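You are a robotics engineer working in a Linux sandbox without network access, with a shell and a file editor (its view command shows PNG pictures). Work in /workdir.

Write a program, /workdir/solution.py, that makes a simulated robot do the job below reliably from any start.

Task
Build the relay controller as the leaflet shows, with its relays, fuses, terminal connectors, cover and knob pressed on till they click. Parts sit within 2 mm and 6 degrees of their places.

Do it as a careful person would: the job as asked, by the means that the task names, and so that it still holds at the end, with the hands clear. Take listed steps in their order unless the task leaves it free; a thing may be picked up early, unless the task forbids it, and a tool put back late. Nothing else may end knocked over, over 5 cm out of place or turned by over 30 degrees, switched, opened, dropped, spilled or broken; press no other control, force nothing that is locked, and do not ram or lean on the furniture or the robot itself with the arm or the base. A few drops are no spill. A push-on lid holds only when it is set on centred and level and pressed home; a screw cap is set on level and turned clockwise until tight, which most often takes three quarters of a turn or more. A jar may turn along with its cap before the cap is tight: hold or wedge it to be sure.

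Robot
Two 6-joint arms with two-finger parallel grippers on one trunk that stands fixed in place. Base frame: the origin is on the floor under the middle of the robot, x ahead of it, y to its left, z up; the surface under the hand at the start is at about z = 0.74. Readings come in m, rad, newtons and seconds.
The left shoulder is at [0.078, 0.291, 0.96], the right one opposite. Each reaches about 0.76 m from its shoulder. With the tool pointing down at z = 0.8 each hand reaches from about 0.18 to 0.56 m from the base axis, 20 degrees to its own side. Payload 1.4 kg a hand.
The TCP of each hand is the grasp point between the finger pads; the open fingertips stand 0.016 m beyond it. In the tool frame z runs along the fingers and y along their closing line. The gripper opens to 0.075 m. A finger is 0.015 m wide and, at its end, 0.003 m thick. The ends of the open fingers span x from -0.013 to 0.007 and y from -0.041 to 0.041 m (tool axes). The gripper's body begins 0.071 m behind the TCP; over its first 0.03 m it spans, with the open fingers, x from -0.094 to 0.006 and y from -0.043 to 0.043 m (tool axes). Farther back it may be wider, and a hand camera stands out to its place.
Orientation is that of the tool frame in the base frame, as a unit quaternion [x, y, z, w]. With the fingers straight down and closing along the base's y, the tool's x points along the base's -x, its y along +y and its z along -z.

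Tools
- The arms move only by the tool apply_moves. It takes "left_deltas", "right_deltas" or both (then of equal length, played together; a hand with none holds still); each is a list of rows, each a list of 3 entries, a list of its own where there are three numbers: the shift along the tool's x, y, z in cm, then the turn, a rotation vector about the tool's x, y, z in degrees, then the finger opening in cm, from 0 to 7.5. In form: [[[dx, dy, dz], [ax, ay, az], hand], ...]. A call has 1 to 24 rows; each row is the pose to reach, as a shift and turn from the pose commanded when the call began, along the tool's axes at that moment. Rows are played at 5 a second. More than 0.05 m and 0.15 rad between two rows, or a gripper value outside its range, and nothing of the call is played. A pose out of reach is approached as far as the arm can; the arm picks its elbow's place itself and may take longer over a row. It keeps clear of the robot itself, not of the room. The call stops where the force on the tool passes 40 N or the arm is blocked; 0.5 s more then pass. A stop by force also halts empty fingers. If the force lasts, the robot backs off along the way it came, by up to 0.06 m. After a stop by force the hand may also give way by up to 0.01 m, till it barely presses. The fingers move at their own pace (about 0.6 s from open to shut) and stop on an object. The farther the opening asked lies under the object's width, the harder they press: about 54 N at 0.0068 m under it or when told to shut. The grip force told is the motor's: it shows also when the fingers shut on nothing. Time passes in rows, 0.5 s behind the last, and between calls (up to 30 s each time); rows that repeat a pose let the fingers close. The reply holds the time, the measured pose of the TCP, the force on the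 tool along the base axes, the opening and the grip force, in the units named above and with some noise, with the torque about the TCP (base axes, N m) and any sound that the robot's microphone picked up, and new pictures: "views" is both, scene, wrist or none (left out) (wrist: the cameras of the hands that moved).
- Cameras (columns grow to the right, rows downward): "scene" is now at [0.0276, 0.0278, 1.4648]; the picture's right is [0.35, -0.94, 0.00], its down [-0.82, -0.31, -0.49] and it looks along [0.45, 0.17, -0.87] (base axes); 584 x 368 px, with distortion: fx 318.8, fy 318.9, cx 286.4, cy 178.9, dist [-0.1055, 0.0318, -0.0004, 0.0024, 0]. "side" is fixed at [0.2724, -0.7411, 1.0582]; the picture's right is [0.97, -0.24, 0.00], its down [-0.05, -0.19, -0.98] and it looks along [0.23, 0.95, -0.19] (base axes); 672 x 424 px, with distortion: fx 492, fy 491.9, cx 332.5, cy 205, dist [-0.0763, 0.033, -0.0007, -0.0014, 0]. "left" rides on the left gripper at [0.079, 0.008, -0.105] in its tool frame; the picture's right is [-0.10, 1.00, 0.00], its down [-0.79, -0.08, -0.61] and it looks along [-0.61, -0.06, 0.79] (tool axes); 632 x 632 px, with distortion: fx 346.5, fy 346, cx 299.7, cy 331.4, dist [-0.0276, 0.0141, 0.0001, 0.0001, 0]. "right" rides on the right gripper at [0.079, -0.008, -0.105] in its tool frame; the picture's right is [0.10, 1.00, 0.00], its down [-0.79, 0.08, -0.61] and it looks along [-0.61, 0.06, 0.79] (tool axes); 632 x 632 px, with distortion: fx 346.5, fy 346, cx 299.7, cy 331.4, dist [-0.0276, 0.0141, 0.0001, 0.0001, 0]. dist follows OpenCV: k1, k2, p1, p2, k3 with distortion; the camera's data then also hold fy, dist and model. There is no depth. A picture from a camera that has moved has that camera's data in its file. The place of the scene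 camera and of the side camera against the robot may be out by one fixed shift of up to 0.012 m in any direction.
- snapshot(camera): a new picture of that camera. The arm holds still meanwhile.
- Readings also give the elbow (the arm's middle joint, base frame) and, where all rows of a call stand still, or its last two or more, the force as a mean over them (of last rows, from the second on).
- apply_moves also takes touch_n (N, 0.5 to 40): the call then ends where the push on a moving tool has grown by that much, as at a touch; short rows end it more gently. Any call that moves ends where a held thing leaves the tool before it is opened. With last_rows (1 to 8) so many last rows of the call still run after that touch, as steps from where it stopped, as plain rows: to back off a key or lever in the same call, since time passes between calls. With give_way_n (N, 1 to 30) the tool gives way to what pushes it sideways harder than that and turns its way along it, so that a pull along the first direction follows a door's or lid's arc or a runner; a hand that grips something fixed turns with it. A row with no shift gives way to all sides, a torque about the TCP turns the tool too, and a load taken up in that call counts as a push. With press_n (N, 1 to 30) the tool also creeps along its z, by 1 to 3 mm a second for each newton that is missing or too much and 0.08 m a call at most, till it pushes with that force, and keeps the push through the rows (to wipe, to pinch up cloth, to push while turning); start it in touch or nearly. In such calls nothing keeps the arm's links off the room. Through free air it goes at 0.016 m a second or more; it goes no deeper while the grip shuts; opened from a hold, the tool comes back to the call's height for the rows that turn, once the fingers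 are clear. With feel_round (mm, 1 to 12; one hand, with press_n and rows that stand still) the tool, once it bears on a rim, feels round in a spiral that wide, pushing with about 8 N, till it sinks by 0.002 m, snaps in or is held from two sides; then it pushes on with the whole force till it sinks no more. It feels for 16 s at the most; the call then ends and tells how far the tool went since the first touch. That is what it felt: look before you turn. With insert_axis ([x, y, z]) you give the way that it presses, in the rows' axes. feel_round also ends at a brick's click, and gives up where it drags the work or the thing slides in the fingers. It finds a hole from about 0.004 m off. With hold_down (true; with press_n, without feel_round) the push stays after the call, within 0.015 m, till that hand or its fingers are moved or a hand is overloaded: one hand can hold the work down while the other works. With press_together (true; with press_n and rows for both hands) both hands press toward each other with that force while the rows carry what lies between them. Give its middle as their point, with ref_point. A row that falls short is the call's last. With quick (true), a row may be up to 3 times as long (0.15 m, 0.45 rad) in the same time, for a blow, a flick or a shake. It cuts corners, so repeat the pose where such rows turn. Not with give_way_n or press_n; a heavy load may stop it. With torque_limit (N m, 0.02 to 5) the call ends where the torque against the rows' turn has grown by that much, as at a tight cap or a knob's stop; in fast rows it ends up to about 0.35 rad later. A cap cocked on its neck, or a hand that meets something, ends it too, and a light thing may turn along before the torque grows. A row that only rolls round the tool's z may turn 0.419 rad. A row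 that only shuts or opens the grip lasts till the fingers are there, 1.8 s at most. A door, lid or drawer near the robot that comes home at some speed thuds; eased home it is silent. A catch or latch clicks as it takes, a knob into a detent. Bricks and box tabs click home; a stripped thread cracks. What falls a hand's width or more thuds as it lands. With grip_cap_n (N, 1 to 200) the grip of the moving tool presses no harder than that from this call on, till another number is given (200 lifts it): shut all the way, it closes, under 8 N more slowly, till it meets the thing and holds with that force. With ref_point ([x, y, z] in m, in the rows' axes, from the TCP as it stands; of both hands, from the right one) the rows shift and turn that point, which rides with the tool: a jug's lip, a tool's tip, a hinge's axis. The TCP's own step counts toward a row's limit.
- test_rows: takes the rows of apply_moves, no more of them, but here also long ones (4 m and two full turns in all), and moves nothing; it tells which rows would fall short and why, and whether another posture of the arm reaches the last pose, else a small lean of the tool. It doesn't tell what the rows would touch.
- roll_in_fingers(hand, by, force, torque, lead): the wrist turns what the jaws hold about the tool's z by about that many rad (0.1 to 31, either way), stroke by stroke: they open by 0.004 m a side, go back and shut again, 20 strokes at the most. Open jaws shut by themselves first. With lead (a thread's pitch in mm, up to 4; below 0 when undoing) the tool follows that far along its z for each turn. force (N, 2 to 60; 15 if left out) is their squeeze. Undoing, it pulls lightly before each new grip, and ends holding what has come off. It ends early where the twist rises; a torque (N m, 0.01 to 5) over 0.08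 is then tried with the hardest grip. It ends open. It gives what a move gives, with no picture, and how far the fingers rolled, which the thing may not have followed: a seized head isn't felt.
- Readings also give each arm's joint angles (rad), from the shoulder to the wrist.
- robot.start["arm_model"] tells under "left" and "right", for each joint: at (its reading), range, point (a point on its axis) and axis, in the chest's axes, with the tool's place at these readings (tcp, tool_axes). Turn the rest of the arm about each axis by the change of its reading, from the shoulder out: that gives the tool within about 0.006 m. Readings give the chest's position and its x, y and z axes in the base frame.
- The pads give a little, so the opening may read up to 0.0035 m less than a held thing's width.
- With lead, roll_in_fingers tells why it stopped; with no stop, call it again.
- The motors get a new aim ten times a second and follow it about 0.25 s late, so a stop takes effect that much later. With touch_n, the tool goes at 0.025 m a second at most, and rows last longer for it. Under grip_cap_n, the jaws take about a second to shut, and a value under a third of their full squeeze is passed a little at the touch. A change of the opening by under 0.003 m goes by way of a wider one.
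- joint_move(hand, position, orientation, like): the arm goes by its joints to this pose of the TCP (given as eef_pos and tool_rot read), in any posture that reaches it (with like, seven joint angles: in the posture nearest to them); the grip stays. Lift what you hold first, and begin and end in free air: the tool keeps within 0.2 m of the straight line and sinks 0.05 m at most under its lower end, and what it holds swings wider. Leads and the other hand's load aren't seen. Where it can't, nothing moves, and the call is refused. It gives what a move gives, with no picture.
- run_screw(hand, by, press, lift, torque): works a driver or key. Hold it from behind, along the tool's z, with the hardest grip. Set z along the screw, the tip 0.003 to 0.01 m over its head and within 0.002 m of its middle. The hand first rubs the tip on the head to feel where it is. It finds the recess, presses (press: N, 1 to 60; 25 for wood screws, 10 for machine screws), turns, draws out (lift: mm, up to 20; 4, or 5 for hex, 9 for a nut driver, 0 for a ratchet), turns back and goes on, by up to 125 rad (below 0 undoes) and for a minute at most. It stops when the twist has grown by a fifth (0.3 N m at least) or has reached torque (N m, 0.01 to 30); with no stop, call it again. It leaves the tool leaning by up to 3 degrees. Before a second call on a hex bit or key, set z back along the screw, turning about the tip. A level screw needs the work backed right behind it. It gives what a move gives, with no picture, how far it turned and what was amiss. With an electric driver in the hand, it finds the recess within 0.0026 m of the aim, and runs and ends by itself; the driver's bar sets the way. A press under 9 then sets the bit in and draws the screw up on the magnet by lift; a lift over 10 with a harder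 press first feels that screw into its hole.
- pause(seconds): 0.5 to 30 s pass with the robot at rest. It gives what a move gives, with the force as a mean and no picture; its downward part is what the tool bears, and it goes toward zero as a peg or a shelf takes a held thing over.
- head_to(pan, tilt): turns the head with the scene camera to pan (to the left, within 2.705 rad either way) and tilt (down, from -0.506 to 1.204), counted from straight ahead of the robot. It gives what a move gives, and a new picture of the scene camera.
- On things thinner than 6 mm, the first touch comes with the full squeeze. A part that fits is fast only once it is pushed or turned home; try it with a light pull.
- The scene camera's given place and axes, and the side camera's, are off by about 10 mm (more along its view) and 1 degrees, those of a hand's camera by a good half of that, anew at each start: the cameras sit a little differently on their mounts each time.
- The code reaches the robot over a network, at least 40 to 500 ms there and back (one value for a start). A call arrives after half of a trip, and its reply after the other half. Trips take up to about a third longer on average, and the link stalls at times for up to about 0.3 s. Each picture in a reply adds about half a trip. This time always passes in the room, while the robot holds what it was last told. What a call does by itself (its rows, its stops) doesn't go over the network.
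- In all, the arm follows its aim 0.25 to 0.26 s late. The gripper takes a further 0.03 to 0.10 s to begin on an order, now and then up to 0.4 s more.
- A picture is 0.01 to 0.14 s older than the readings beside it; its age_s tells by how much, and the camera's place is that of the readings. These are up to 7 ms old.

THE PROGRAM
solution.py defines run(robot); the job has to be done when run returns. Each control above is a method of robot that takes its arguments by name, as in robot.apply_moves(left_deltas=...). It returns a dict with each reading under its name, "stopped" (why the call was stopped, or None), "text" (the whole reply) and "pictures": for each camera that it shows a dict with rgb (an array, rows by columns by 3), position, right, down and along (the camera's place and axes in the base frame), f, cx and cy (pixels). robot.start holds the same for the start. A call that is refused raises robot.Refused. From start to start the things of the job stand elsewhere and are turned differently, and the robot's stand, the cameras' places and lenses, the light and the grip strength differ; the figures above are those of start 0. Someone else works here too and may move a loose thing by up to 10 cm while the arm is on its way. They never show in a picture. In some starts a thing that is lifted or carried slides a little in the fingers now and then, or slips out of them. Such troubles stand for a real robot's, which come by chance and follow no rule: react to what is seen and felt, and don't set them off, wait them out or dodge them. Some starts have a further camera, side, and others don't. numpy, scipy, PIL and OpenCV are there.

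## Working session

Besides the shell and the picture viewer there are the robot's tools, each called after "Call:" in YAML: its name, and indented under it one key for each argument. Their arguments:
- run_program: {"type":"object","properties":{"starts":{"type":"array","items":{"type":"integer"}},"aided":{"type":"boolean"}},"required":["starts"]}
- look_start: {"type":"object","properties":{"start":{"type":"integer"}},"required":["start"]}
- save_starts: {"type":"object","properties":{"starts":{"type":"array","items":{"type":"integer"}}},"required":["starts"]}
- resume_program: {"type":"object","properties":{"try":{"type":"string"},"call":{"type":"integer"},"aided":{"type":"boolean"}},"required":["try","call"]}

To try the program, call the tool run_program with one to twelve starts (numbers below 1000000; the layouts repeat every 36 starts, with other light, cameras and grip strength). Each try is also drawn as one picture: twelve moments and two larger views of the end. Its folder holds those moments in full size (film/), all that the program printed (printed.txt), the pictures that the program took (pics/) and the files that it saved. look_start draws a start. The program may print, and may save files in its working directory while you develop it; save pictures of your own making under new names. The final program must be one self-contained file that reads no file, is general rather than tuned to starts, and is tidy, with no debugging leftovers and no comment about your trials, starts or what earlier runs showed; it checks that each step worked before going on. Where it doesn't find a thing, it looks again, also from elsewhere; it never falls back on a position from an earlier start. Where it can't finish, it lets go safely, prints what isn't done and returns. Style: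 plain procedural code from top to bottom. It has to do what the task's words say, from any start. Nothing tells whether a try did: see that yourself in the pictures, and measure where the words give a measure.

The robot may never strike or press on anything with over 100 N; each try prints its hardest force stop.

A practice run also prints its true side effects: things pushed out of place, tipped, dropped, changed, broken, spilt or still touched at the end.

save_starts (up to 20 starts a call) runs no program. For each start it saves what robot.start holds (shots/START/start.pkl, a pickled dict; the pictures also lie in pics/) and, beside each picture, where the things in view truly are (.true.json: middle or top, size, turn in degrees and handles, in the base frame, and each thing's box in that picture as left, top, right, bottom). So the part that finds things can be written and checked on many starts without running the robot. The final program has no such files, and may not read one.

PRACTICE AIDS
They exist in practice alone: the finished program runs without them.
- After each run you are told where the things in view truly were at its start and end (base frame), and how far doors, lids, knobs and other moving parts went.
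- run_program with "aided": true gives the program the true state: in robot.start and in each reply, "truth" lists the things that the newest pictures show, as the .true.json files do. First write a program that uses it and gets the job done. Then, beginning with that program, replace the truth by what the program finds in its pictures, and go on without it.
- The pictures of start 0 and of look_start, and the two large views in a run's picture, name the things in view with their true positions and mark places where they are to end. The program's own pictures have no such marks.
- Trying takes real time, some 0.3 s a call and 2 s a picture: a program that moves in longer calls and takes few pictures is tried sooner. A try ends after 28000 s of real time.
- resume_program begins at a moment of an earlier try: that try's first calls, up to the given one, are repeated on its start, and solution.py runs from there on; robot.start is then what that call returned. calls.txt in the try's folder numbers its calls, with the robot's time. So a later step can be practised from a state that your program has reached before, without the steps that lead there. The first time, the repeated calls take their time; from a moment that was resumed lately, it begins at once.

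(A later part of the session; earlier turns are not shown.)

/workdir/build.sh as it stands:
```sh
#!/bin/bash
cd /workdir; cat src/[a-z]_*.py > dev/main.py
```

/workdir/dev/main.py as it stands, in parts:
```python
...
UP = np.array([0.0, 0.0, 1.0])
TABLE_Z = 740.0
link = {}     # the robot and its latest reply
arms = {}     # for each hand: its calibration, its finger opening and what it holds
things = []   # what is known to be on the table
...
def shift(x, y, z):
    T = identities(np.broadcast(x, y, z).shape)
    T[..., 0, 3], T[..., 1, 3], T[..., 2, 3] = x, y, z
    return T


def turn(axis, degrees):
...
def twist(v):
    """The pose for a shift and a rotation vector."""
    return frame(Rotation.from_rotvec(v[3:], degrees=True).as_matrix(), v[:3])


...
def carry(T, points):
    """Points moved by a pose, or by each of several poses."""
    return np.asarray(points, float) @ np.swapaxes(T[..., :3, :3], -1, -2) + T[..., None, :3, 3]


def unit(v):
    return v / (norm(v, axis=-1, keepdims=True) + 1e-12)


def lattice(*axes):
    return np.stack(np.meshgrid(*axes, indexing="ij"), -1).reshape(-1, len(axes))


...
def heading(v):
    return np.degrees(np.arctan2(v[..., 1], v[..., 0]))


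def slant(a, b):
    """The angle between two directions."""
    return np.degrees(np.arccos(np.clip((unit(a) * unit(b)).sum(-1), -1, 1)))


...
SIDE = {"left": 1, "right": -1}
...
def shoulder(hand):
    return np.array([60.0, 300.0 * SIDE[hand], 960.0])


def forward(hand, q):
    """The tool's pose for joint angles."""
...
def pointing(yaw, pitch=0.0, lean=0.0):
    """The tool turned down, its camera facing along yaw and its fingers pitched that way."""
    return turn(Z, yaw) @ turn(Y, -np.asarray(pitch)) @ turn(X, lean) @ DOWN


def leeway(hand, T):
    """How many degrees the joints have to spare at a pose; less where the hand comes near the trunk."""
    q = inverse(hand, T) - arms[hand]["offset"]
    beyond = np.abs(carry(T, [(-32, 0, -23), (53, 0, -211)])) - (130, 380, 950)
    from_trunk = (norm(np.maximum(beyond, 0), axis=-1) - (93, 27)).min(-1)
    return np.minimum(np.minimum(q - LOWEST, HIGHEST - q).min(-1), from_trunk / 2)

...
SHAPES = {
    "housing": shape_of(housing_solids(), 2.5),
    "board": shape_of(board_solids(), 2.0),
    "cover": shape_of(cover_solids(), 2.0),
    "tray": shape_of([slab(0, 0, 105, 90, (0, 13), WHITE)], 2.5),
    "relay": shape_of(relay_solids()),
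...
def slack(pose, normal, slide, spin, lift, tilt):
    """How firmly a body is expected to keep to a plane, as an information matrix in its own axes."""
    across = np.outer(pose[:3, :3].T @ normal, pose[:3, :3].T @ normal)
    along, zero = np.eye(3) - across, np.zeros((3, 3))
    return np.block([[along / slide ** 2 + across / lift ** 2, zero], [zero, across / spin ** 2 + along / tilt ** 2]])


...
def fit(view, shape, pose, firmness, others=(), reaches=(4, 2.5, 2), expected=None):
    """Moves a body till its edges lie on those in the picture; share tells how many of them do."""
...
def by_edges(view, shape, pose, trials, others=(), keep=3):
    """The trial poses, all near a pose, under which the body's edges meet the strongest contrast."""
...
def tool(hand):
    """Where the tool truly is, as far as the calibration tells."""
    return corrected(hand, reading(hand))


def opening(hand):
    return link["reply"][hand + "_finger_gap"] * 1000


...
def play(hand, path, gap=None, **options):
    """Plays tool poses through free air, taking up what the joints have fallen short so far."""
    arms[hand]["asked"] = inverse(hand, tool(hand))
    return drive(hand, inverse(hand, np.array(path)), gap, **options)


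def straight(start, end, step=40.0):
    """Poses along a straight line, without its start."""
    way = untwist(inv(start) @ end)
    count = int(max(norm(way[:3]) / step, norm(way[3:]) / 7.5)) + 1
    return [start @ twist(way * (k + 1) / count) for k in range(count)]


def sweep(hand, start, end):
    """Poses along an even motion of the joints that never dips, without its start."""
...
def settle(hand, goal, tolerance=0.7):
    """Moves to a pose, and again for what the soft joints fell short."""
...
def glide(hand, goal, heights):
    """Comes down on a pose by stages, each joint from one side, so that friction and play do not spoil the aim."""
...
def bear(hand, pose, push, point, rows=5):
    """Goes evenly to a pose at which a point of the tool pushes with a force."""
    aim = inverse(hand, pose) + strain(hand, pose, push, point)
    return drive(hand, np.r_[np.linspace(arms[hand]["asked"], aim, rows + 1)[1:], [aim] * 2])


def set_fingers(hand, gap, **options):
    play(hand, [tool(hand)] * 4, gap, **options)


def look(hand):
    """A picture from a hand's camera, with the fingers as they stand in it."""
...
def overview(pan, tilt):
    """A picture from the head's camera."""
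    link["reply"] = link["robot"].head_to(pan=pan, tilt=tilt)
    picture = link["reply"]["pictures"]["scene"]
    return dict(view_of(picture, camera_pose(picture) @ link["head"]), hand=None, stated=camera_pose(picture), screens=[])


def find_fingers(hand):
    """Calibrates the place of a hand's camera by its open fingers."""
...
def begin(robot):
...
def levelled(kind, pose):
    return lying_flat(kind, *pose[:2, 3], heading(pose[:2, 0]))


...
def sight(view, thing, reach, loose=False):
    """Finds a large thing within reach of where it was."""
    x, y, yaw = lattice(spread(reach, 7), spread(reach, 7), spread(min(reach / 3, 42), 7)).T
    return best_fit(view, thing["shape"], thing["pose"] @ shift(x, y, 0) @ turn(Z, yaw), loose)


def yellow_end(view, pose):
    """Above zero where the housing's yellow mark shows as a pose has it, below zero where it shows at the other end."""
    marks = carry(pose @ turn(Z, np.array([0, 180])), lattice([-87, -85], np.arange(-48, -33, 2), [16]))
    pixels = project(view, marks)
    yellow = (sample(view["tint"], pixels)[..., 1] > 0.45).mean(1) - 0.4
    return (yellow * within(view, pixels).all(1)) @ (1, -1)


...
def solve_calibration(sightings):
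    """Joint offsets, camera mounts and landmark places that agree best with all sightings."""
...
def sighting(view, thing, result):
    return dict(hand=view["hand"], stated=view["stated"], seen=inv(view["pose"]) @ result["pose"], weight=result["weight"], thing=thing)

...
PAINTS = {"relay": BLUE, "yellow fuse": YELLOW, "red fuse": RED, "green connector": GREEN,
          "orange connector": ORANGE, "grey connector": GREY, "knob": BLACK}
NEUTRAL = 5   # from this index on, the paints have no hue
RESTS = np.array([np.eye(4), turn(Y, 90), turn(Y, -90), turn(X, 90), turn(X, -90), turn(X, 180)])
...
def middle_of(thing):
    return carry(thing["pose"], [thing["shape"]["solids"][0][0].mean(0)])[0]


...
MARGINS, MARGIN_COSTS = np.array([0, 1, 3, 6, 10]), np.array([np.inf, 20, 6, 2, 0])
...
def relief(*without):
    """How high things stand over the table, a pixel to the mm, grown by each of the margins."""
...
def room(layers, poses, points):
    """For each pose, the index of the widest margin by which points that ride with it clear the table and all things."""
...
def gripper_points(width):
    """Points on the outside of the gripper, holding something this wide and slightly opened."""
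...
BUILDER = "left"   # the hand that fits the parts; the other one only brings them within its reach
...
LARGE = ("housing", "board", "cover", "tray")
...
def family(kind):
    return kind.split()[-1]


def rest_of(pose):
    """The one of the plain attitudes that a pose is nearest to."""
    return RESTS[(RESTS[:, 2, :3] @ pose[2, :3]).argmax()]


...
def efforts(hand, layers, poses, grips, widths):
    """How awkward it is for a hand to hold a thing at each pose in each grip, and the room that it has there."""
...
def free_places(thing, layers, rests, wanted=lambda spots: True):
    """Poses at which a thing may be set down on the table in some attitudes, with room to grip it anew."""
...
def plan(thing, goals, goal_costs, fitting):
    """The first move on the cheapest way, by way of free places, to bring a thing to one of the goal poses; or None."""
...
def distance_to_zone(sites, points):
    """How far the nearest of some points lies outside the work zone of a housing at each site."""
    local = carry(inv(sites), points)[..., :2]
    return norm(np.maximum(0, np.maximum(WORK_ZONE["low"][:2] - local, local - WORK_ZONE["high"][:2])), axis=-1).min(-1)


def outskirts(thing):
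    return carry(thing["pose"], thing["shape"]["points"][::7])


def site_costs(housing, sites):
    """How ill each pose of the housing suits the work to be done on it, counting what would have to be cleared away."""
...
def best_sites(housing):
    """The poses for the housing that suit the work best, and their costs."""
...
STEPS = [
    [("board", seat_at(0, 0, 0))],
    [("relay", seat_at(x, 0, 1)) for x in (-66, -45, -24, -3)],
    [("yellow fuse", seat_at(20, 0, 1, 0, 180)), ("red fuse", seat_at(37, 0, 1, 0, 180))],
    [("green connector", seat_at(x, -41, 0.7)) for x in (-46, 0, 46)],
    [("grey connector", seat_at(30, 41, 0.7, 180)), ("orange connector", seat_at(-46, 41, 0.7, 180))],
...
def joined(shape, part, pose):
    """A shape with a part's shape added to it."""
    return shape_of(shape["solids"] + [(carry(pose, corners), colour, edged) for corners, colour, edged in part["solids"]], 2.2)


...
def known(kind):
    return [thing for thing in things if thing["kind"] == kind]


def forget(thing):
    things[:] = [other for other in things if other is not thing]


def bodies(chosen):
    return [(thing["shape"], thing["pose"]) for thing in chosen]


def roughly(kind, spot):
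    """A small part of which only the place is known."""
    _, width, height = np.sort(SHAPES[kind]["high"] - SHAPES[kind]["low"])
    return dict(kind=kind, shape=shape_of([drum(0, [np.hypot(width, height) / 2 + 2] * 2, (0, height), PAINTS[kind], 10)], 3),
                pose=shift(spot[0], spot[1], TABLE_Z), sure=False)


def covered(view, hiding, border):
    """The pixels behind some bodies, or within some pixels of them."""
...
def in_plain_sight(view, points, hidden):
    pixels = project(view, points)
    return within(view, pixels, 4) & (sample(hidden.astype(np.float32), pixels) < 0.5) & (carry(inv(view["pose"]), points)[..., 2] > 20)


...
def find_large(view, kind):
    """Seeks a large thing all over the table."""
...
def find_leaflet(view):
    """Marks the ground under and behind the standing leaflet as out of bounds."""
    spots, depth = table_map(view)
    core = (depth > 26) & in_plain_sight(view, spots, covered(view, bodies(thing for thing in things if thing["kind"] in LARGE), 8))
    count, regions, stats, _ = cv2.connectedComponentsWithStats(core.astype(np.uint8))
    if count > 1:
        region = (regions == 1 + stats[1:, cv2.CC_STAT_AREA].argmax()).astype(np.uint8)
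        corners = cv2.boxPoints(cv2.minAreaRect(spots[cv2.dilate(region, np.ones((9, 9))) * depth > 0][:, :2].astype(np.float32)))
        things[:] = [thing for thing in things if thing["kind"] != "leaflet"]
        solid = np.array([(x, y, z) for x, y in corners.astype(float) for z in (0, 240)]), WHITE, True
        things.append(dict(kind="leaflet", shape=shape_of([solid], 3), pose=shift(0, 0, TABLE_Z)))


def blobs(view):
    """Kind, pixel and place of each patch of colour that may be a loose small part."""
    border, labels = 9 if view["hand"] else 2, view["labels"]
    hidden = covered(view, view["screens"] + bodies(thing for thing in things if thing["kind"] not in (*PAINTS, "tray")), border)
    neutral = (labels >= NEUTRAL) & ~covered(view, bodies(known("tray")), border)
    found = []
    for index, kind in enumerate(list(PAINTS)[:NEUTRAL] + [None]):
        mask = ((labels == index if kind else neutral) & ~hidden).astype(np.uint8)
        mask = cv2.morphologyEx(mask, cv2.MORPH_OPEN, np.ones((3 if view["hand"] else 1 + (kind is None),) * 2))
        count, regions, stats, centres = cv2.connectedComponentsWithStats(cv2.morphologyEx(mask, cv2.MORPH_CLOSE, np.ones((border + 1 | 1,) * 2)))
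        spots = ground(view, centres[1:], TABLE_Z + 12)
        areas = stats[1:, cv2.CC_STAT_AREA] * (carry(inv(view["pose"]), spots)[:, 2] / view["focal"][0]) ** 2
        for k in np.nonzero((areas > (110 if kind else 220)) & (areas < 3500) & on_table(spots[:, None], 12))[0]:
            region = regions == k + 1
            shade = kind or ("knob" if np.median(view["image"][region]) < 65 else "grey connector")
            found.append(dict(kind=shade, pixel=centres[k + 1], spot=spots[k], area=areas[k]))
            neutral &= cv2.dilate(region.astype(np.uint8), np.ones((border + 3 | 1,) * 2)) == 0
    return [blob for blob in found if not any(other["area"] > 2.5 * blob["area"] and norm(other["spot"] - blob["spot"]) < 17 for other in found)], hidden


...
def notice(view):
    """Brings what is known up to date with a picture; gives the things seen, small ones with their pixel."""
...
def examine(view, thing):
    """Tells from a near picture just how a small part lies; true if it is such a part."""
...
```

View /workdir/v.png

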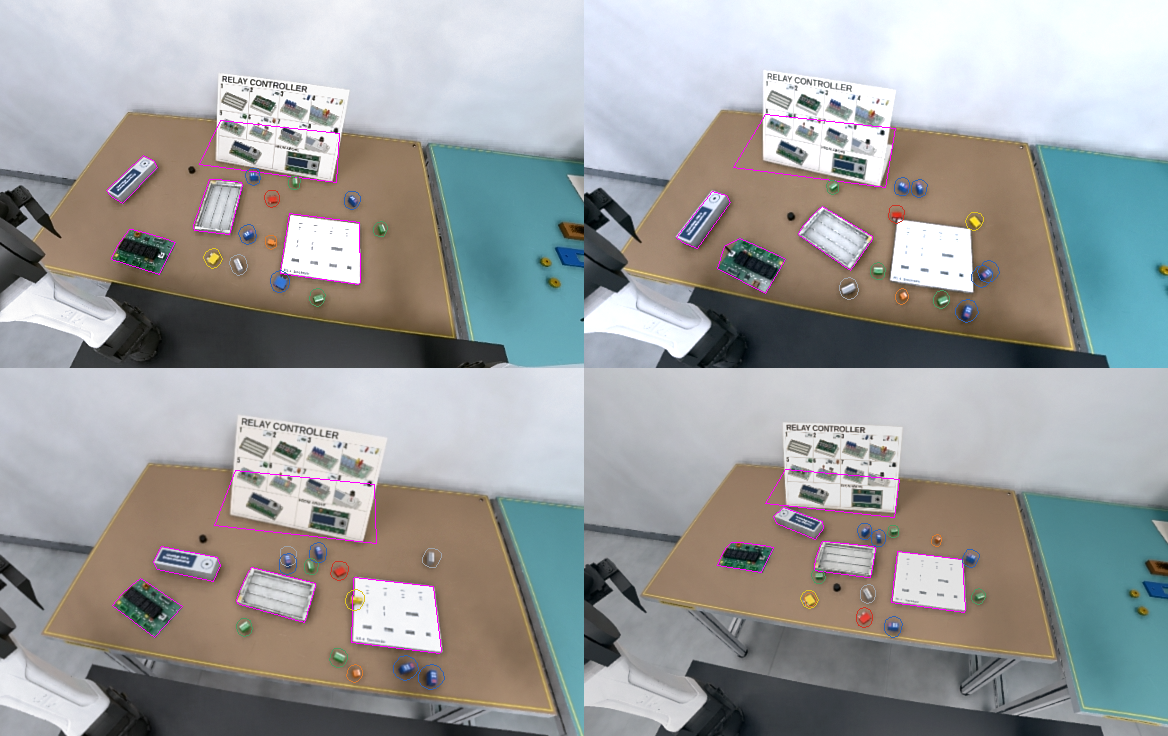

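```bash
cd /workdir; export OMP_NUM_THREADS=1 OPENBLAS_NUM_THREADS=1; python - <<'E'
p='src/j_world.py';s=open(p).read()
s=s.replace('''        corners = cv2.boxPoints(cv2.minAreaRect(spots[cv2.dilate(region, np.ones((9, 9))) * depth > 0][:, :2].astype(np.float32)))
''','''        corners = cv2.convexHull(spots[cv2.dilate(region, np.ones((9, 9))) * depth > 0][:, :2].astype(np.float32))[:, 0]
''')
s=s.replace('''neutral = (labels >= NEUTRAL) & ~covered''','''neutral = ((labels >= NEUTRAL) | (view["image"].max(-1) < 52)) & ~covered''')
s=s.replace('''(110 if kind else 220)''','''(130 if kind else 180)''')
s=s.replace('''    return [blob for blob in found if not any(other["area"] > 2.5 * blob["area"] and norm(other["spot"] - blob["spot"]) < 17 for other in found)], hidden''',
'''    return [blob for blob in found if not any(other["area"] > 1.8 * blob["area"] and norm(other["spot"] - blob["spot"]) < (17 if view["hand"] else 26)
                                              for other in found)], hidden''')
open(p,'w').write(s)
E
./build.sh; python tools/surveytest.py
cat > src/k_hands.py <<'E'


# ---------------------------------------------------------------- travelling

SAFE_Z = TABLE_Z + 82


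def radial(hand, points):
    """The heading of points from an arm's shoulder, and their distance from it."""
    out = (points - shoulder(hand))[..., :2]
    return heading(out), norm(out, axis=-1)


def lowest(hand, poses):
    """The height of the lowest point of a hand and its load."""
    load, points = arms[hand]["load"], [(0, 0, 16), *lattice([-96, 9], [-66, 66], [-60]), *lattice([101], [-26, 26], [-101])]
    if load:
        points = np.vstack([points, carry(inv(load["grip"]), load["shape"]["corners"] - (0, 0, 15 * (load["kind"] in LARGE)))])
    return carry(poses, points)[..., 2].min(-1)


def way_up(hand, pose):
    """Poses that lead from one near the table to a safe height, and then in from the leaflet."""
    bearing, distance = radial(hand, pose[:3, 3])
    inward = np.arange(0, 200, 4)[:, None] * -turn(Z, bearing)[:2, 0]
    raised = shift(*inward.T, max(0, SAFE_Z - lowest(hand, pose))) @ pose
    first = (leeway(hand, raised) > 0).argmax()
    return [raised[first], raised[int(np.clip((distance - 520) / 4, first, len(raised) - 1))]]


def travel(hand, goal, gap=None):
    """Takes a hand to a safe height over a pose, the other hand having made way; false if it was stopped."""
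    for other in SIDE:
        if other != hand:
            park(other)
    arms[hand]["parked"] = False
    return fly(hand, goal, gap)


def fly(hand, goal, gap=None):
    here, (up, out), (down, back) = tool(hand), way_up(hand, tool(hand)), way_up(hand, goal)
    path = []
    if up[2, 3] > here[2, 3] + 20:
        path += straight(here, shift(0, 0, 16) @ here, 9) + straight(shift(0, 0, 16) @ here, up) + [up]
    if norm((here - goal)[:2, 3]) > 40 or slant(here[:3, :3].T, goal[:3, :3].T).max() > 20:
        path += straight(up, out) * int(norm(up - out) > 1)
        arc = np.array(sweep(hand, out, back))
        arc[:, 2, 3] += np.maximum(0, SAFE_Z - lowest(hand, arc))
        path += list(arc) + straight(back, down) * int(norm(back - down) > 1)
    else:
        path += straight(up, down)
    return play(hand, path + [down], gap)


def park(hand):
    if not arms[hand]["parked"]:
        arms[hand]["parked"] = fly(hand, shift(110, 555 * SIDE[hand], 1000) @ pointing(79 * SIDE[hand]), 75)


def viewpoint(hand, target, postures, distance):
    """The first pose within reach, of some rolls, pitches and leans, from which the hand's camera has a target before it."""
    roll, pitch, lean = np.transpose(postures)
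    poses = pointing(radial(hand, target)[0] + roll, pitch, lean)
    poses[:, :3, 3] = target - poses[:, :3, :3] @ carry(arms[hand]["eye"], [distance * unit(np.array([0, -0.3, 1]))])[0]
    poses[:, 2, 3] += np.maximum(0, SAFE_Z - lowest(hand, poses))
    usable = (leeway(hand, poses) > 5) & (room(relief(), poses, gripper_points(75)) == len(MARGINS) - 1)
    return poses[usable.argmax()] if usable.any() else None


def look_at(hand, target, postures, distance):
    """A picture of a place on the table from a hand's camera, or None."""
    pose = viewpoint(hand, target, postures, distance)
    if pose is None or not travel(hand, pose, 75):
        return None
    settle(hand, pose, 12)
    return look(hand)


# ---------------------------------------------------------------- getting ready

HEAD_POSES = [(0.15, 0.9), (0.5, 0.85), (-0.25, 0.95)]
CALIBRATION_POSTURES = [(0, 0, 0), (0, 28, 0), (-45, 10, -15), (-90, 0, 0), (-90, -25, 0), (45, 0, 15), (90, 0, 0), (90, 25, 0)]


def survey(number=0):
    for hand in SIDE:
        park(hand)
    return overview(*HEAD_POSES[number % len(HEAD_POSES)])


def find_all_large():
    """Finds the tray, the board, the cover and the housing with the head's camera; gives those sightings."""
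    sightings = []
    for number in range(len(HEAD_POSES)):
        view = survey(number)
        for kind in ("tray", "board", "cover", "housing"):
            result = dict(share=0) if known(kind) else find_large(view, kind)
            if result["share"] > 0.5:
                things.append(dict(kind=kind, shape=SHAPES[kind], pose=levelled(kind, result["pose"])))
                sightings.append(sighting(view, things[-1], result))
        find_leaflet(view)
        if all(known(kind) for kind in LARGE):
            break
    if not all(known(kind) for kind in ("board", "cover", "housing")):
        raise RuntimeError("the housing, the board or the cover is not to be seen")
    return sightings


def calibrate(sightings):
    """Looks at the large things in many postures, to learn where the hands and cameras truly are."""
    for hand in ("left", "right"):
        count = 0
        marks = sorted((thing for thing in things if thing["kind"] in LARGE), key=lambda thing: radial(hand, thing["pose"][:3, 3])[1])
        for number, posture in enumerate(CALIBRATION_POSTURES):
            in_reach = [mark for mark in marks if viewpoint(hand, mark["pose"][:3, 3], [posture], 290) is not None]
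            if not in_reach:
                continue
            view = look_at(hand, in_reach[-1 if number == 1 else number % len(in_reach)]["pose"][:3, 3], [posture], 290)
            for mark in marks if view else []:
                shown = in_plain_sight(view, outskirts(mark), covered(view, view["screens"], 5)).mean() > 0.7
                result = sight(view, mark, 35 if count < 3 else 14, True) if shown and norm(mark["pose"][:3, 3] - view["pose"][:3, 3]) < 430 else None
                if result and result["share"] > 0.55:
                    sightings.append(sighting(view, mark, result))
                    count += 1
            if count and (number < 3 or number == len(CALIBRATION_POSTURES) - 1):
                solve_calibration(sightings)
        if count < 3 and hand == BUILDER:
            raise RuntimeError("the hand's camera does not make out the large parts")
    solve_calibration(sightings)


def get_ready():
    for hand in SIDE:
        park(hand)
        find_fingers(hand)
    calibrate(find_all_large())
    view = survey()
    find_leaflet(view)
    notice(view)


# ---------------------------------------------------------------- seeking, taking and setting down

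def inspect(thing, number=0):
    """Looks at a thing from near; true if it is there, and then its pose is exact."""
    target = middle_of(thing)
    hands = sorted(SIDE, key=lambda hand: radial(hand, target)[1] - 600 * (hand == BUILDER and radial(hand, target)[1] < 575))
    postures = lattice(np.roll([0, 40, -40], -number), [12, 25, 38, 0, -15], [0])
    view = look_at(hands[0], target, postures, 290 if thing["kind"] in LARGE else 195)
    view = view or look_at(hands[0], target, postures, 340) or look_at(hands[1], target, postures, 300)
    seen = notice(view) if view else []
    for other in seen:
        if other["kind"] in PAINTS and (other is thing or not other["sure"]) and norm(middle_of(other) - target) < 85:
            other["sure"] = examine(view, other)
    if thing["kind"] == "housing" and thing["shape"] is SHAPES["housing"] and view:
        mark = yellow_end(view, thing["pose"])
        thing["pose"] = thing["pose"] @ turn(Z, 180 * (mark < 0))
        if abs(mark) < 0.3:
            return False
    return any(other is thing for other in seen) and thing.get("sure", True)


def locate(kind):
    """A loose part of some kind, freshly seen from near; it is sought anew where it is not found."""
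    for number in range(9):
        candidates = sorted(known(kind), key=lambda thing: (-thing.get("handled", 0), thing.get("doubts", 0), radial(BUILDER, middle_of(thing))[1]))
        if candidates and candidates[0].get("doubts", 0) < 2:
            thing, before = candidates[0], middle_of(candidates[0])
            if inspect(thing, thing.get("doubts", 0)) and norm(middle_of(thing) - before) < 40:
                thing["doubts"] = 0
                return thing
            thing.update(doubts=thing.get("doubts", 0) + 1, handled=0)
            continue
        view = survey(number)
        notice(view)
        for thing in candidates:
            thing["doubts"] = 0
            result = find_large(view, kind) if kind in LARGE else dict(share=0)
            if result["share"] > 0.5:
                thing["pose"] = levelled(kind, result["pose"])
    raise RuntimeError(f"the {kind} is not to be found")


def refit(view, shape, pose, firmness, others, reach):
    """Fits a body that may lie some mm off its expected pose, in its plane of freedom."""
    results = [fit(view, shape, pose, firmness, others, (6, 4, 3, 2))]
    if results[0]["share"] < 0.62:
        spreads, axes = np.linalg.eigh(inv(firmness))
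        offsets = lattice(*[np.linspace(-reach, reach, 9)] * 3) * np.sqrt(spreads[3:]) @ axes[:, 3:].T
        trials = np.array([pose @ twist(offset) for offset in offsets])
        results += [fit(view, shape, trial, firmness, others, (5, 3, 2), pose) for trial in by_edges(view, shape, pose, trials, others, 2)]
    return max(results, key=lambda result: result["share"] + 0.06 * (result is results[0]))


def neighbours(thing):
    return bodies(other for other in things if other is not thing and (other.get("sure") or other["kind"] in LARGE)
                  and norm((outskirts(other) - middle_of(thing))[:, :2], axis=1).min() < 70)


def holds(hand):
    return opening(hand) > 2.5


def take(thing, move):
    """Grips a thing as planned; false if it was not where it had been or was not caught."""
    hand, gap = move["hand"], move["width"] + 8 + min(10, 2 * move["margins"][0] - 2)
    if not (travel(hand, thing["pose"] @ move["grip"], gap) and glide(hand, thing["pose"] @ move["grip"], (40, 24))):
        return False
    view = look(hand)
    result = refit(view, thing["shape"], thing["pose"], slack(thing["pose"], UP, 3.5, 3, 1, 0.8), view["screens"] + neighbours(thing), 3)
    if result["share"] < 0.42 or norm((result["pose"] - thing["pose"])[:3, 3]) > 12:
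        return False
    goal = result["pose"] @ move["grip"]
    if not glide(hand, goal, (13, 4, 0)):
        return False
    x, _, z = (inv(goal) @ tool(hand))[:3, 3]
    set_fingers(hand, 0)
    if not holds(hand) or (move["goal"] is not None and abs(opening(hand) + 1.2 - move["width"]) > 3.5):
        set_fingers(hand, gap)
        return False
    forget(thing)
    thing.update(grip=move["grip"] @ shift(x, 0, z), handled=link["reply"]["clock"])
    arms[hand]["load"] = thing
    return True


def let_go(hand, slackness):
    """Opens the fingers a little and lifts them clear; the thing counts as lying where it was held."""
    thing, arms[hand]["load"] = arms[hand]["load"], None
    thing["pose"] = tool(hand) @ inv(thing["grip"])
    set_fingers(hand, opening(hand) + slackness)
    play(hand, straight(tool(hand), shift(0, 0, 28) @ tool(hand), 8))
    return thing


def lost(hand):
    """Notes that a thing has left the fingers, somewhere on the way."""
    thing, arms[hand]["load"] = arms[hand]["load"], None
    spot = tool(hand)[:3, 3]
    thing.update(roughly(thing["kind"], spot) if thing["kind"] in PAINTS else dict(pose=levelled(thing["kind"], tool(hand) @ inv(thing["grip"]))))
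    things.append(thing)


def check_grip(hand, view, others, reach):
    """Measures how the load sits in the fingers, in which it may have slid; gives the share of its edges seen."""
    thing = arms[hand]["load"]
    pose = view["tool"] @ inv(thing["grip"])
    result = refit(view, thing["shape"], pose, slack(pose, view["tool"][:3, 1], 1.5, 3, 0.5, 0.8), view["screens"] + others, reach)
    if result["share"] > 0.4:
        thing["grip"] = inv(result["pose"]) @ view["tool"]
    return result["share"]


def carry_to(hand, pose):
    """Brings the load over a pose; false if it was lost."""
    for _ in range(3):
        if travel(hand, pose @ arms[hand]["load"]["grip"]) or not holds(hand):
            break
    if not holds(hand):
        lost(hand)
    return holds(hand)


def put(hand, pose, margin=6):
    """Sets the load down on the table; false if it was lost on the way."""
    if not carry_to(hand, pose):
        return False
    thing = arms[hand]["load"]
    glide(hand, pose @ thing["grip"], (25,))
    check_grip(hand, look(hand), [], 3)
    glide(hand, pose @ thing["grip"], (9, 2, -1.2))
    let_go(hand, 8 + min(6, 2 * margin - 2))
    thing.update(pose=pose, sure=True)
    things.append(thing)
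    return True
E
cat > src/l_fit.py <<'E'


# ---------------------------------------------------------------- pressing parts home

# For each part: how far over its seat it may first touch, under what height it is surely in its guides, and the forces to press it home.
FITS = {"board": (7, 3.5, (14, 20)), "relay": (6, 3.8, (17, 23)), "fuse": (8, 5, (18,)), "connector": (7, 4, (15, 22)),
        "cover": (13, 4, (18, 26)), "knob": (10.5, 7, (15, 24))}


def find_housing(view, housing, others):
    """Fits the housing with all that is in it; true if it was made out."""
    firmness = slack(housing["pose"], UP, 4, 2, 2, 1)
    result = refit(view, housing["shape"], housing["pose"], firmness, view["screens"] + others, 2.5)
    if result["share"] > 0.45:
        housing["pose"] = result["pose"]
    return result["share"] > 0.45


def misfit(seat, pose, shape):
    """How a part lies against its seat, in the housing's axes: its shift, its turn about the vertical, and its highest lift."""
    error = inv(shift(*seat[:3, 3])) @ pose @ inv(seat) @ shift(*seat[:3, 3])
    lift = (carry(pose, shape["corners"]) - carry(seat, shape["corners"]))[shape["corners"][:, 2] < 8.5, 2].max()
    return np.r_[error[:2, 3], 0], heading(error[:2, 0]), lift


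def held_misfit(hand, housing, seat):
    """Looks how the load lies against its seat; None if the housing is not made out."""
    view, part = look(hand), arms[hand]["load"]
    if not find_housing(view, housing, [(part["shape"], view["tool"] @ inv(part["grip"]))]):
        return None
    pose = view["tool"] @ inv(part["grip"])
    result = fit(view, part["shape"], pose, slack(pose, view["tool"][:3, 1], 0.5, 1.5, 0.3, 0.5), view["screens"] + bodies([housing]), (3, 2))
    return misfit(seat, inv(housing["pose"]) @ result["pose"], part["shape"])


def relax(hand, force, point):
    """Takes the push off a hand that pressed with some force."""
    bear(hand, shift(0, 0, 0.1 * force) @ tool(hand), -UP, point)


def engage(hand, housing, seat):
    """Lands the load on its seat and slides it, lightly pressed, till it enters; gives the pose to press from, or None."""
    part, clicks = arms[hand]["load"], link["clicks"]
    touch, entered, _ = FITS[family(part["kind"])]
    point, over = inv(part["grip"])[:3, 3], touch + 1.5
    if not glide(hand, housing["pose"] @ shift(0, 0, over) @ seat @ part["grip"], (9, 3, 0)):
        return None
    aim = forward(hand, arms[hand]["asked"])
    bear(hand, shift(0, 0, -6) @ aim, 0 * UP, point, 4)
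    for number in range(9):
        seen = held_misfit(hand, housing, seat) if holds(hand) else None
        if seen is None:
            return None
        offset, yaw, lift = seen
        if lift < entered or link["clicks"] > clicks:
            return shift(0, 0, -over) @ aim
        if norm(offset) > 7:
            return None
        if number > 1 and norm(offset) < 0.9:
            offset = offset + 0.9 * turn(Z, 137 * number)[:3, 0]
        way, middle = -housing["pose"][:3, :3] @ offset, carry(aim, [point])[0]
        aim = shift(*(middle + way)) @ turn(Z, -yaw * (abs(yaw) > 0.4)) @ shift(*-middle) @ aim
        resting_aim = shift(0, 0, min(lift, touch) - over - 0.5) @ aim
        if number:
            bear(hand, resting_aim, -2.5 * UP, point, 2)
        bear(hand, resting_aim, 1.2 * way / max(norm(way), 0.6) - 2.5 * UP, point)
        bear(hand, shift(0, 0, -3) @ resting_aim, -8 * UP, point, 3)
    return None


def seated_lift(hand, housing, part, seat):
    """How far a part that was let go stands over its seat, or None if it is not seen there."""
    view, pose = look(hand), housing["pose"] @ seat
    find_housing(view, housing, [(part["shape"], pose)])
    pose = housing["pose"] @ seat
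    results = [fit(view, part["shape"], shift(0, 0, lift) @ pose, slack(pose, UP, 0.5, 1, 4, 1.5), view["screens"] + bodies([housing]), (4, 3, 2))
               for lift in (0, 3)]
    best = max(results, key=lambda result: result["share"])
    offset, _, lift = misfit(seat, inv(housing["pose"]) @ best["pose"], part["shape"])
    return lift if best["share"] > 0.35 and norm(offset) < 2 else None


def push_home(hand, housing, part, seat):
    """Presses on the top of a part with the shut fingertips till it clicks."""
    clicks, tip = link["clicks"], np.array([1.3, 0, 16])
    top = seat @ shift(0, 0, part["shape"]["solids"][0][0][:, 2].max() + 2)
    grips = top @ pointing(np.array([0, 180])) @ shift(*-tip)
    grip = grips[efforts(hand, relief(), housing["pose"][None], grips, np.zeros(2, int))[0].argmin()]
    if not (travel(hand, housing["pose"] @ grip, 0) and glide(hand, housing["pose"] @ grip, (22,))):
        return
    find_housing(look(hand), housing, [(part["shape"], housing["pose"] @ seat)])
    glide(hand, housing["pose"] @ grip, (9, 3))
    aim = shift(0, 0, -6) @ forward(hand, arms[hand]["asked"])
    bear(hand, aim, 0 * UP, tip, 4)
    for force in (22, 27, 32):
        if not bear(hand, aim, -force * UP, tip, 7) or link["clicks"] > clicks:
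            break
    relax(hand, force, tip)
    play(hand, straight(tool(hand), shift(0, 0, 28) @ tool(hand), 10), 30)


def insert(hand, housing, seat):
    """Fits the load on its seat and presses it home; false if it is loose on the table again."""
    part, clicks = arms[hand]["load"], link["clicks"]
    touch, _, forces = FITS[family(part["kind"])]
    for _ in range(4):
        if not carry_to(hand, housing["pose"] @ shift(0, 0, touch) @ seat):
            return False
        glide(hand, housing["pose"] @ shift(0, 0, touch) @ seat @ part["grip"], (22,))
        view = look(hand)
        check_grip(hand, view, bodies([housing]), 3)
        if not find_housing(view, housing, [(part["shape"], view["tool"] @ inv(part["grip"]))]):
            break
        aim, point = engage(hand, housing, seat), inv(part["grip"])[:3, 3]
        if aim is None:
            relax(hand, 8, point)
            continue
        for force in forces:
            if link["clicks"] > clicks or not bear(hand, aim, -force * UP, point, 6) or part["kind"] == "board":
                break
        relax(hand, force, point)
        let_go(hand, 10)
        lift = seated_lift(hand, housing, part, seat)
        for _ in range(2):
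            if link["clicks"] > clicks or lift is None or lift < 1.2:
                break
            push_home(hand, housing, part, seat)
            lift = seated_lift(hand, housing, part, seat)
        housing["pose"] = levelled("housing", housing["pose"])
        if link["clicks"] == clicks and (lift is None or lift > 1.5):
            raise RuntimeError(f"the {part['kind']} does not go home")
        housing["shape"] = joined(housing["shape"], part["shape"], seat)
        return True
    housing["pose"] = levelled("housing", housing["pose"])
    set_aside_load(hand)
    return False


# ---------------------------------------------------------------- the job

def set_aside_load(hand):
    """Sets what a hand holds down at a free place."""
    part, layers = arms[hand]["load"], relief()
    if not holds(hand):
        return lost(hand)
    places = free_places(part, layers, RESTS[:3] if family(part["kind"]) == "fuse" else RESTS[:1])
    cost = efforts(hand, layers, places, part["grip"][None], np.array([round(opening(hand))]))[0][:, 0]
    put(hand, places[(cost + 99 * (family(part["kind"]) == "fuse") * places[:, 2, 2]).argmin()])


def clear_away(thing, site):
    """Moves a loose thing to a free place outside the work zone."""
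    size = np.ptp(thing["shape"]["corners"], axis=0).max() / 2 + 20
    for _ in range(4):
        if not inspect(thing):
            return
        places = free_places(thing, relief(), [rest_of(thing["pose"])],
                             lambda spots: distance_to_zone(site, np.c_[spots, 0 * spots[:, 0]][:, None]) > size)
        move = plan(thing, places, norm(places[:, :2, 3] - (330, 250), axis=1) / 30, False) if len(places) else None
        if move is None or (take(thing, move) and put(move["hand"], move["target"]) and move["goal"] is not None):
            return


def in_the_way(site):
    return [thing for thing in things if thing["kind"] not in ("housing", "tray", "leaflet") and distance_to_zone(site, outskirts(thing)) == 0]


def place_housing():
    """Sets the housing where the building hand reaches all of it with ease."""
    for _ in range(8):
        housing = locate("housing")
        sites, costs = best_sites(housing)
        stays = site_costs(housing, housing["pose"][None])[0] < costs[0] + 20
        blockers = in_the_way(housing["pose"] if stays else sites[0])
        if blockers:
            clear_away(blockers[0], housing["pose"] if stays else sites[0])
            continue
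        free = [not in_the_way(site) for site in sites]
        move = None if stays else plan(housing, sites[free], costs[free], False)
        if move is None:
            return housing
        if take(housing, move):
            put(move["hand"], move["target"])
    return locate("housing")


def mount(kind, seats, housing):
    """Brings a part of some kind to the housing, gripping it anew as often as needed, and fits it."""
    for _ in range(12):
        part = locate(kind)
        move = plan(part, housing["pose"] @ seats, np.zeros(len(seats)), True)
        if move is None:
            near = [other for other in things if other is not part and other["kind"] in (*PAINTS, "cover", "board")
                    and norm((outskirts(other) - middle_of(part))[:, :2], axis=1).min() < 60]
            for blocker in (in_the_way(housing["pose"]) + near)[:1]:
                clear_away(blocker, housing["pose"])
        elif take(part, move):
            if move["goal"] is None:
                put(move["hand"], move["target"], move["margins"][1])
            elif insert(move["hand"], housing, seats[move["goal"]]):
                return
            else:
                locate("housing")
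    raise RuntimeError(f"the {kind} could not be fitted")


def withdraw():
    for hand in SIDE:
        if arms[hand]["load"]:
            set_aside_load(hand)
        park(hand)


def run(robot):
    begin(robot)
    to_do = [task for step in STEPS for task in step]
    try:
        get_ready()
        housing = place_housing()
        while to_do:
            mount(*to_do[0], housing)
            print("fitted:", to_do.pop(0)[0])
    except (RuntimeError, robot.Refused) as trouble:
        print(f"stopped because {trouble}; not fitted:", ", ".join(kind for kind, _ in to_do))
    withdraw()
E
./build.sh; python -c "
import sys;sys.path.insert(0,'dev');import main"; wc dev/main.py
```

```text
43 2.6s ['board 0.72 d15 a0', 'cover 0.98 d17 a0', 'housing 0.61 d19 a180'] miss [] extra []
46 3.4s ['board 0.68 d10 a-1', 'cover 0.99 d11 a0', 'housing 0.68 d9 a-1'] miss [] extra [('relay', [352.0, -251.0])]
65 2.8s ['board 0.70 d19 a0', 'cover 0.98 d18 a-1', 'housing 0.65 d22 a-180'] miss ['relay'] extra [('grey connector', [579.0, 90.0])]
91 2.0s ['board 0.73 d12 a1', 'cover 0.97 d21 a-1', 'housing 0.72 d12 a-179'] miss [] extra [('orange connector', [393.0, 244.0])]
 1722 11022 85859 dev/main.py
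```

```bash
cd /workdir; ls; ls src dev tools; wc -l src/*.py; cat build.sh
```

```text
Gt.pkl
build.sh
dev
ffit.pkl
lay_a.png
lay_b.png
pics
runs
shots
solution.py
src
start0
state_a.pkl
state_b.pkl
state_c.pkl
state_d.pkl
state_e.pkl
state_f.pkl
state_g.pkl
state_h.pkl
state_i.pkl
state_j.pkl
stiff.pkl
tools
v.png
v2.png
v3.png
dev:
__pycache__
dbg.py
kin.py
main.py
mod0.py
mv.py
vis.py

src:
a_base.py
b_shapes.py
c_vision.py
d_motion.py
e_calib.py
f_parts.py
g_room.py
h_plan.py
i_unit.py
j_world.py
k_hands.py
l_fit.py

tools:
b1.py
b2.py
b3.py
bench1.py
bench2.py
c1.py
c2.py
f1.py
lay.py
mont.py
plantest.py
s1.py
surveytest.py
t1.py
z.py
  139 src/a_base.py
  137 src/b_shapes.py
  271 src/c_vision.py
  145 src/d_motion.py
   77 src/e_calib.py
   81 src/f_parts.py
   66 src/g_room.py
  136 src/h_plan.py
   24 src/i_unit.py
  146 src/j_world.py
  275 src/k_hands.py
  225 src/l_fit.py
 1722 total
#!/bin/bash
cd /workdir; cat src/[a-z]_*.py > dev/main.py
```

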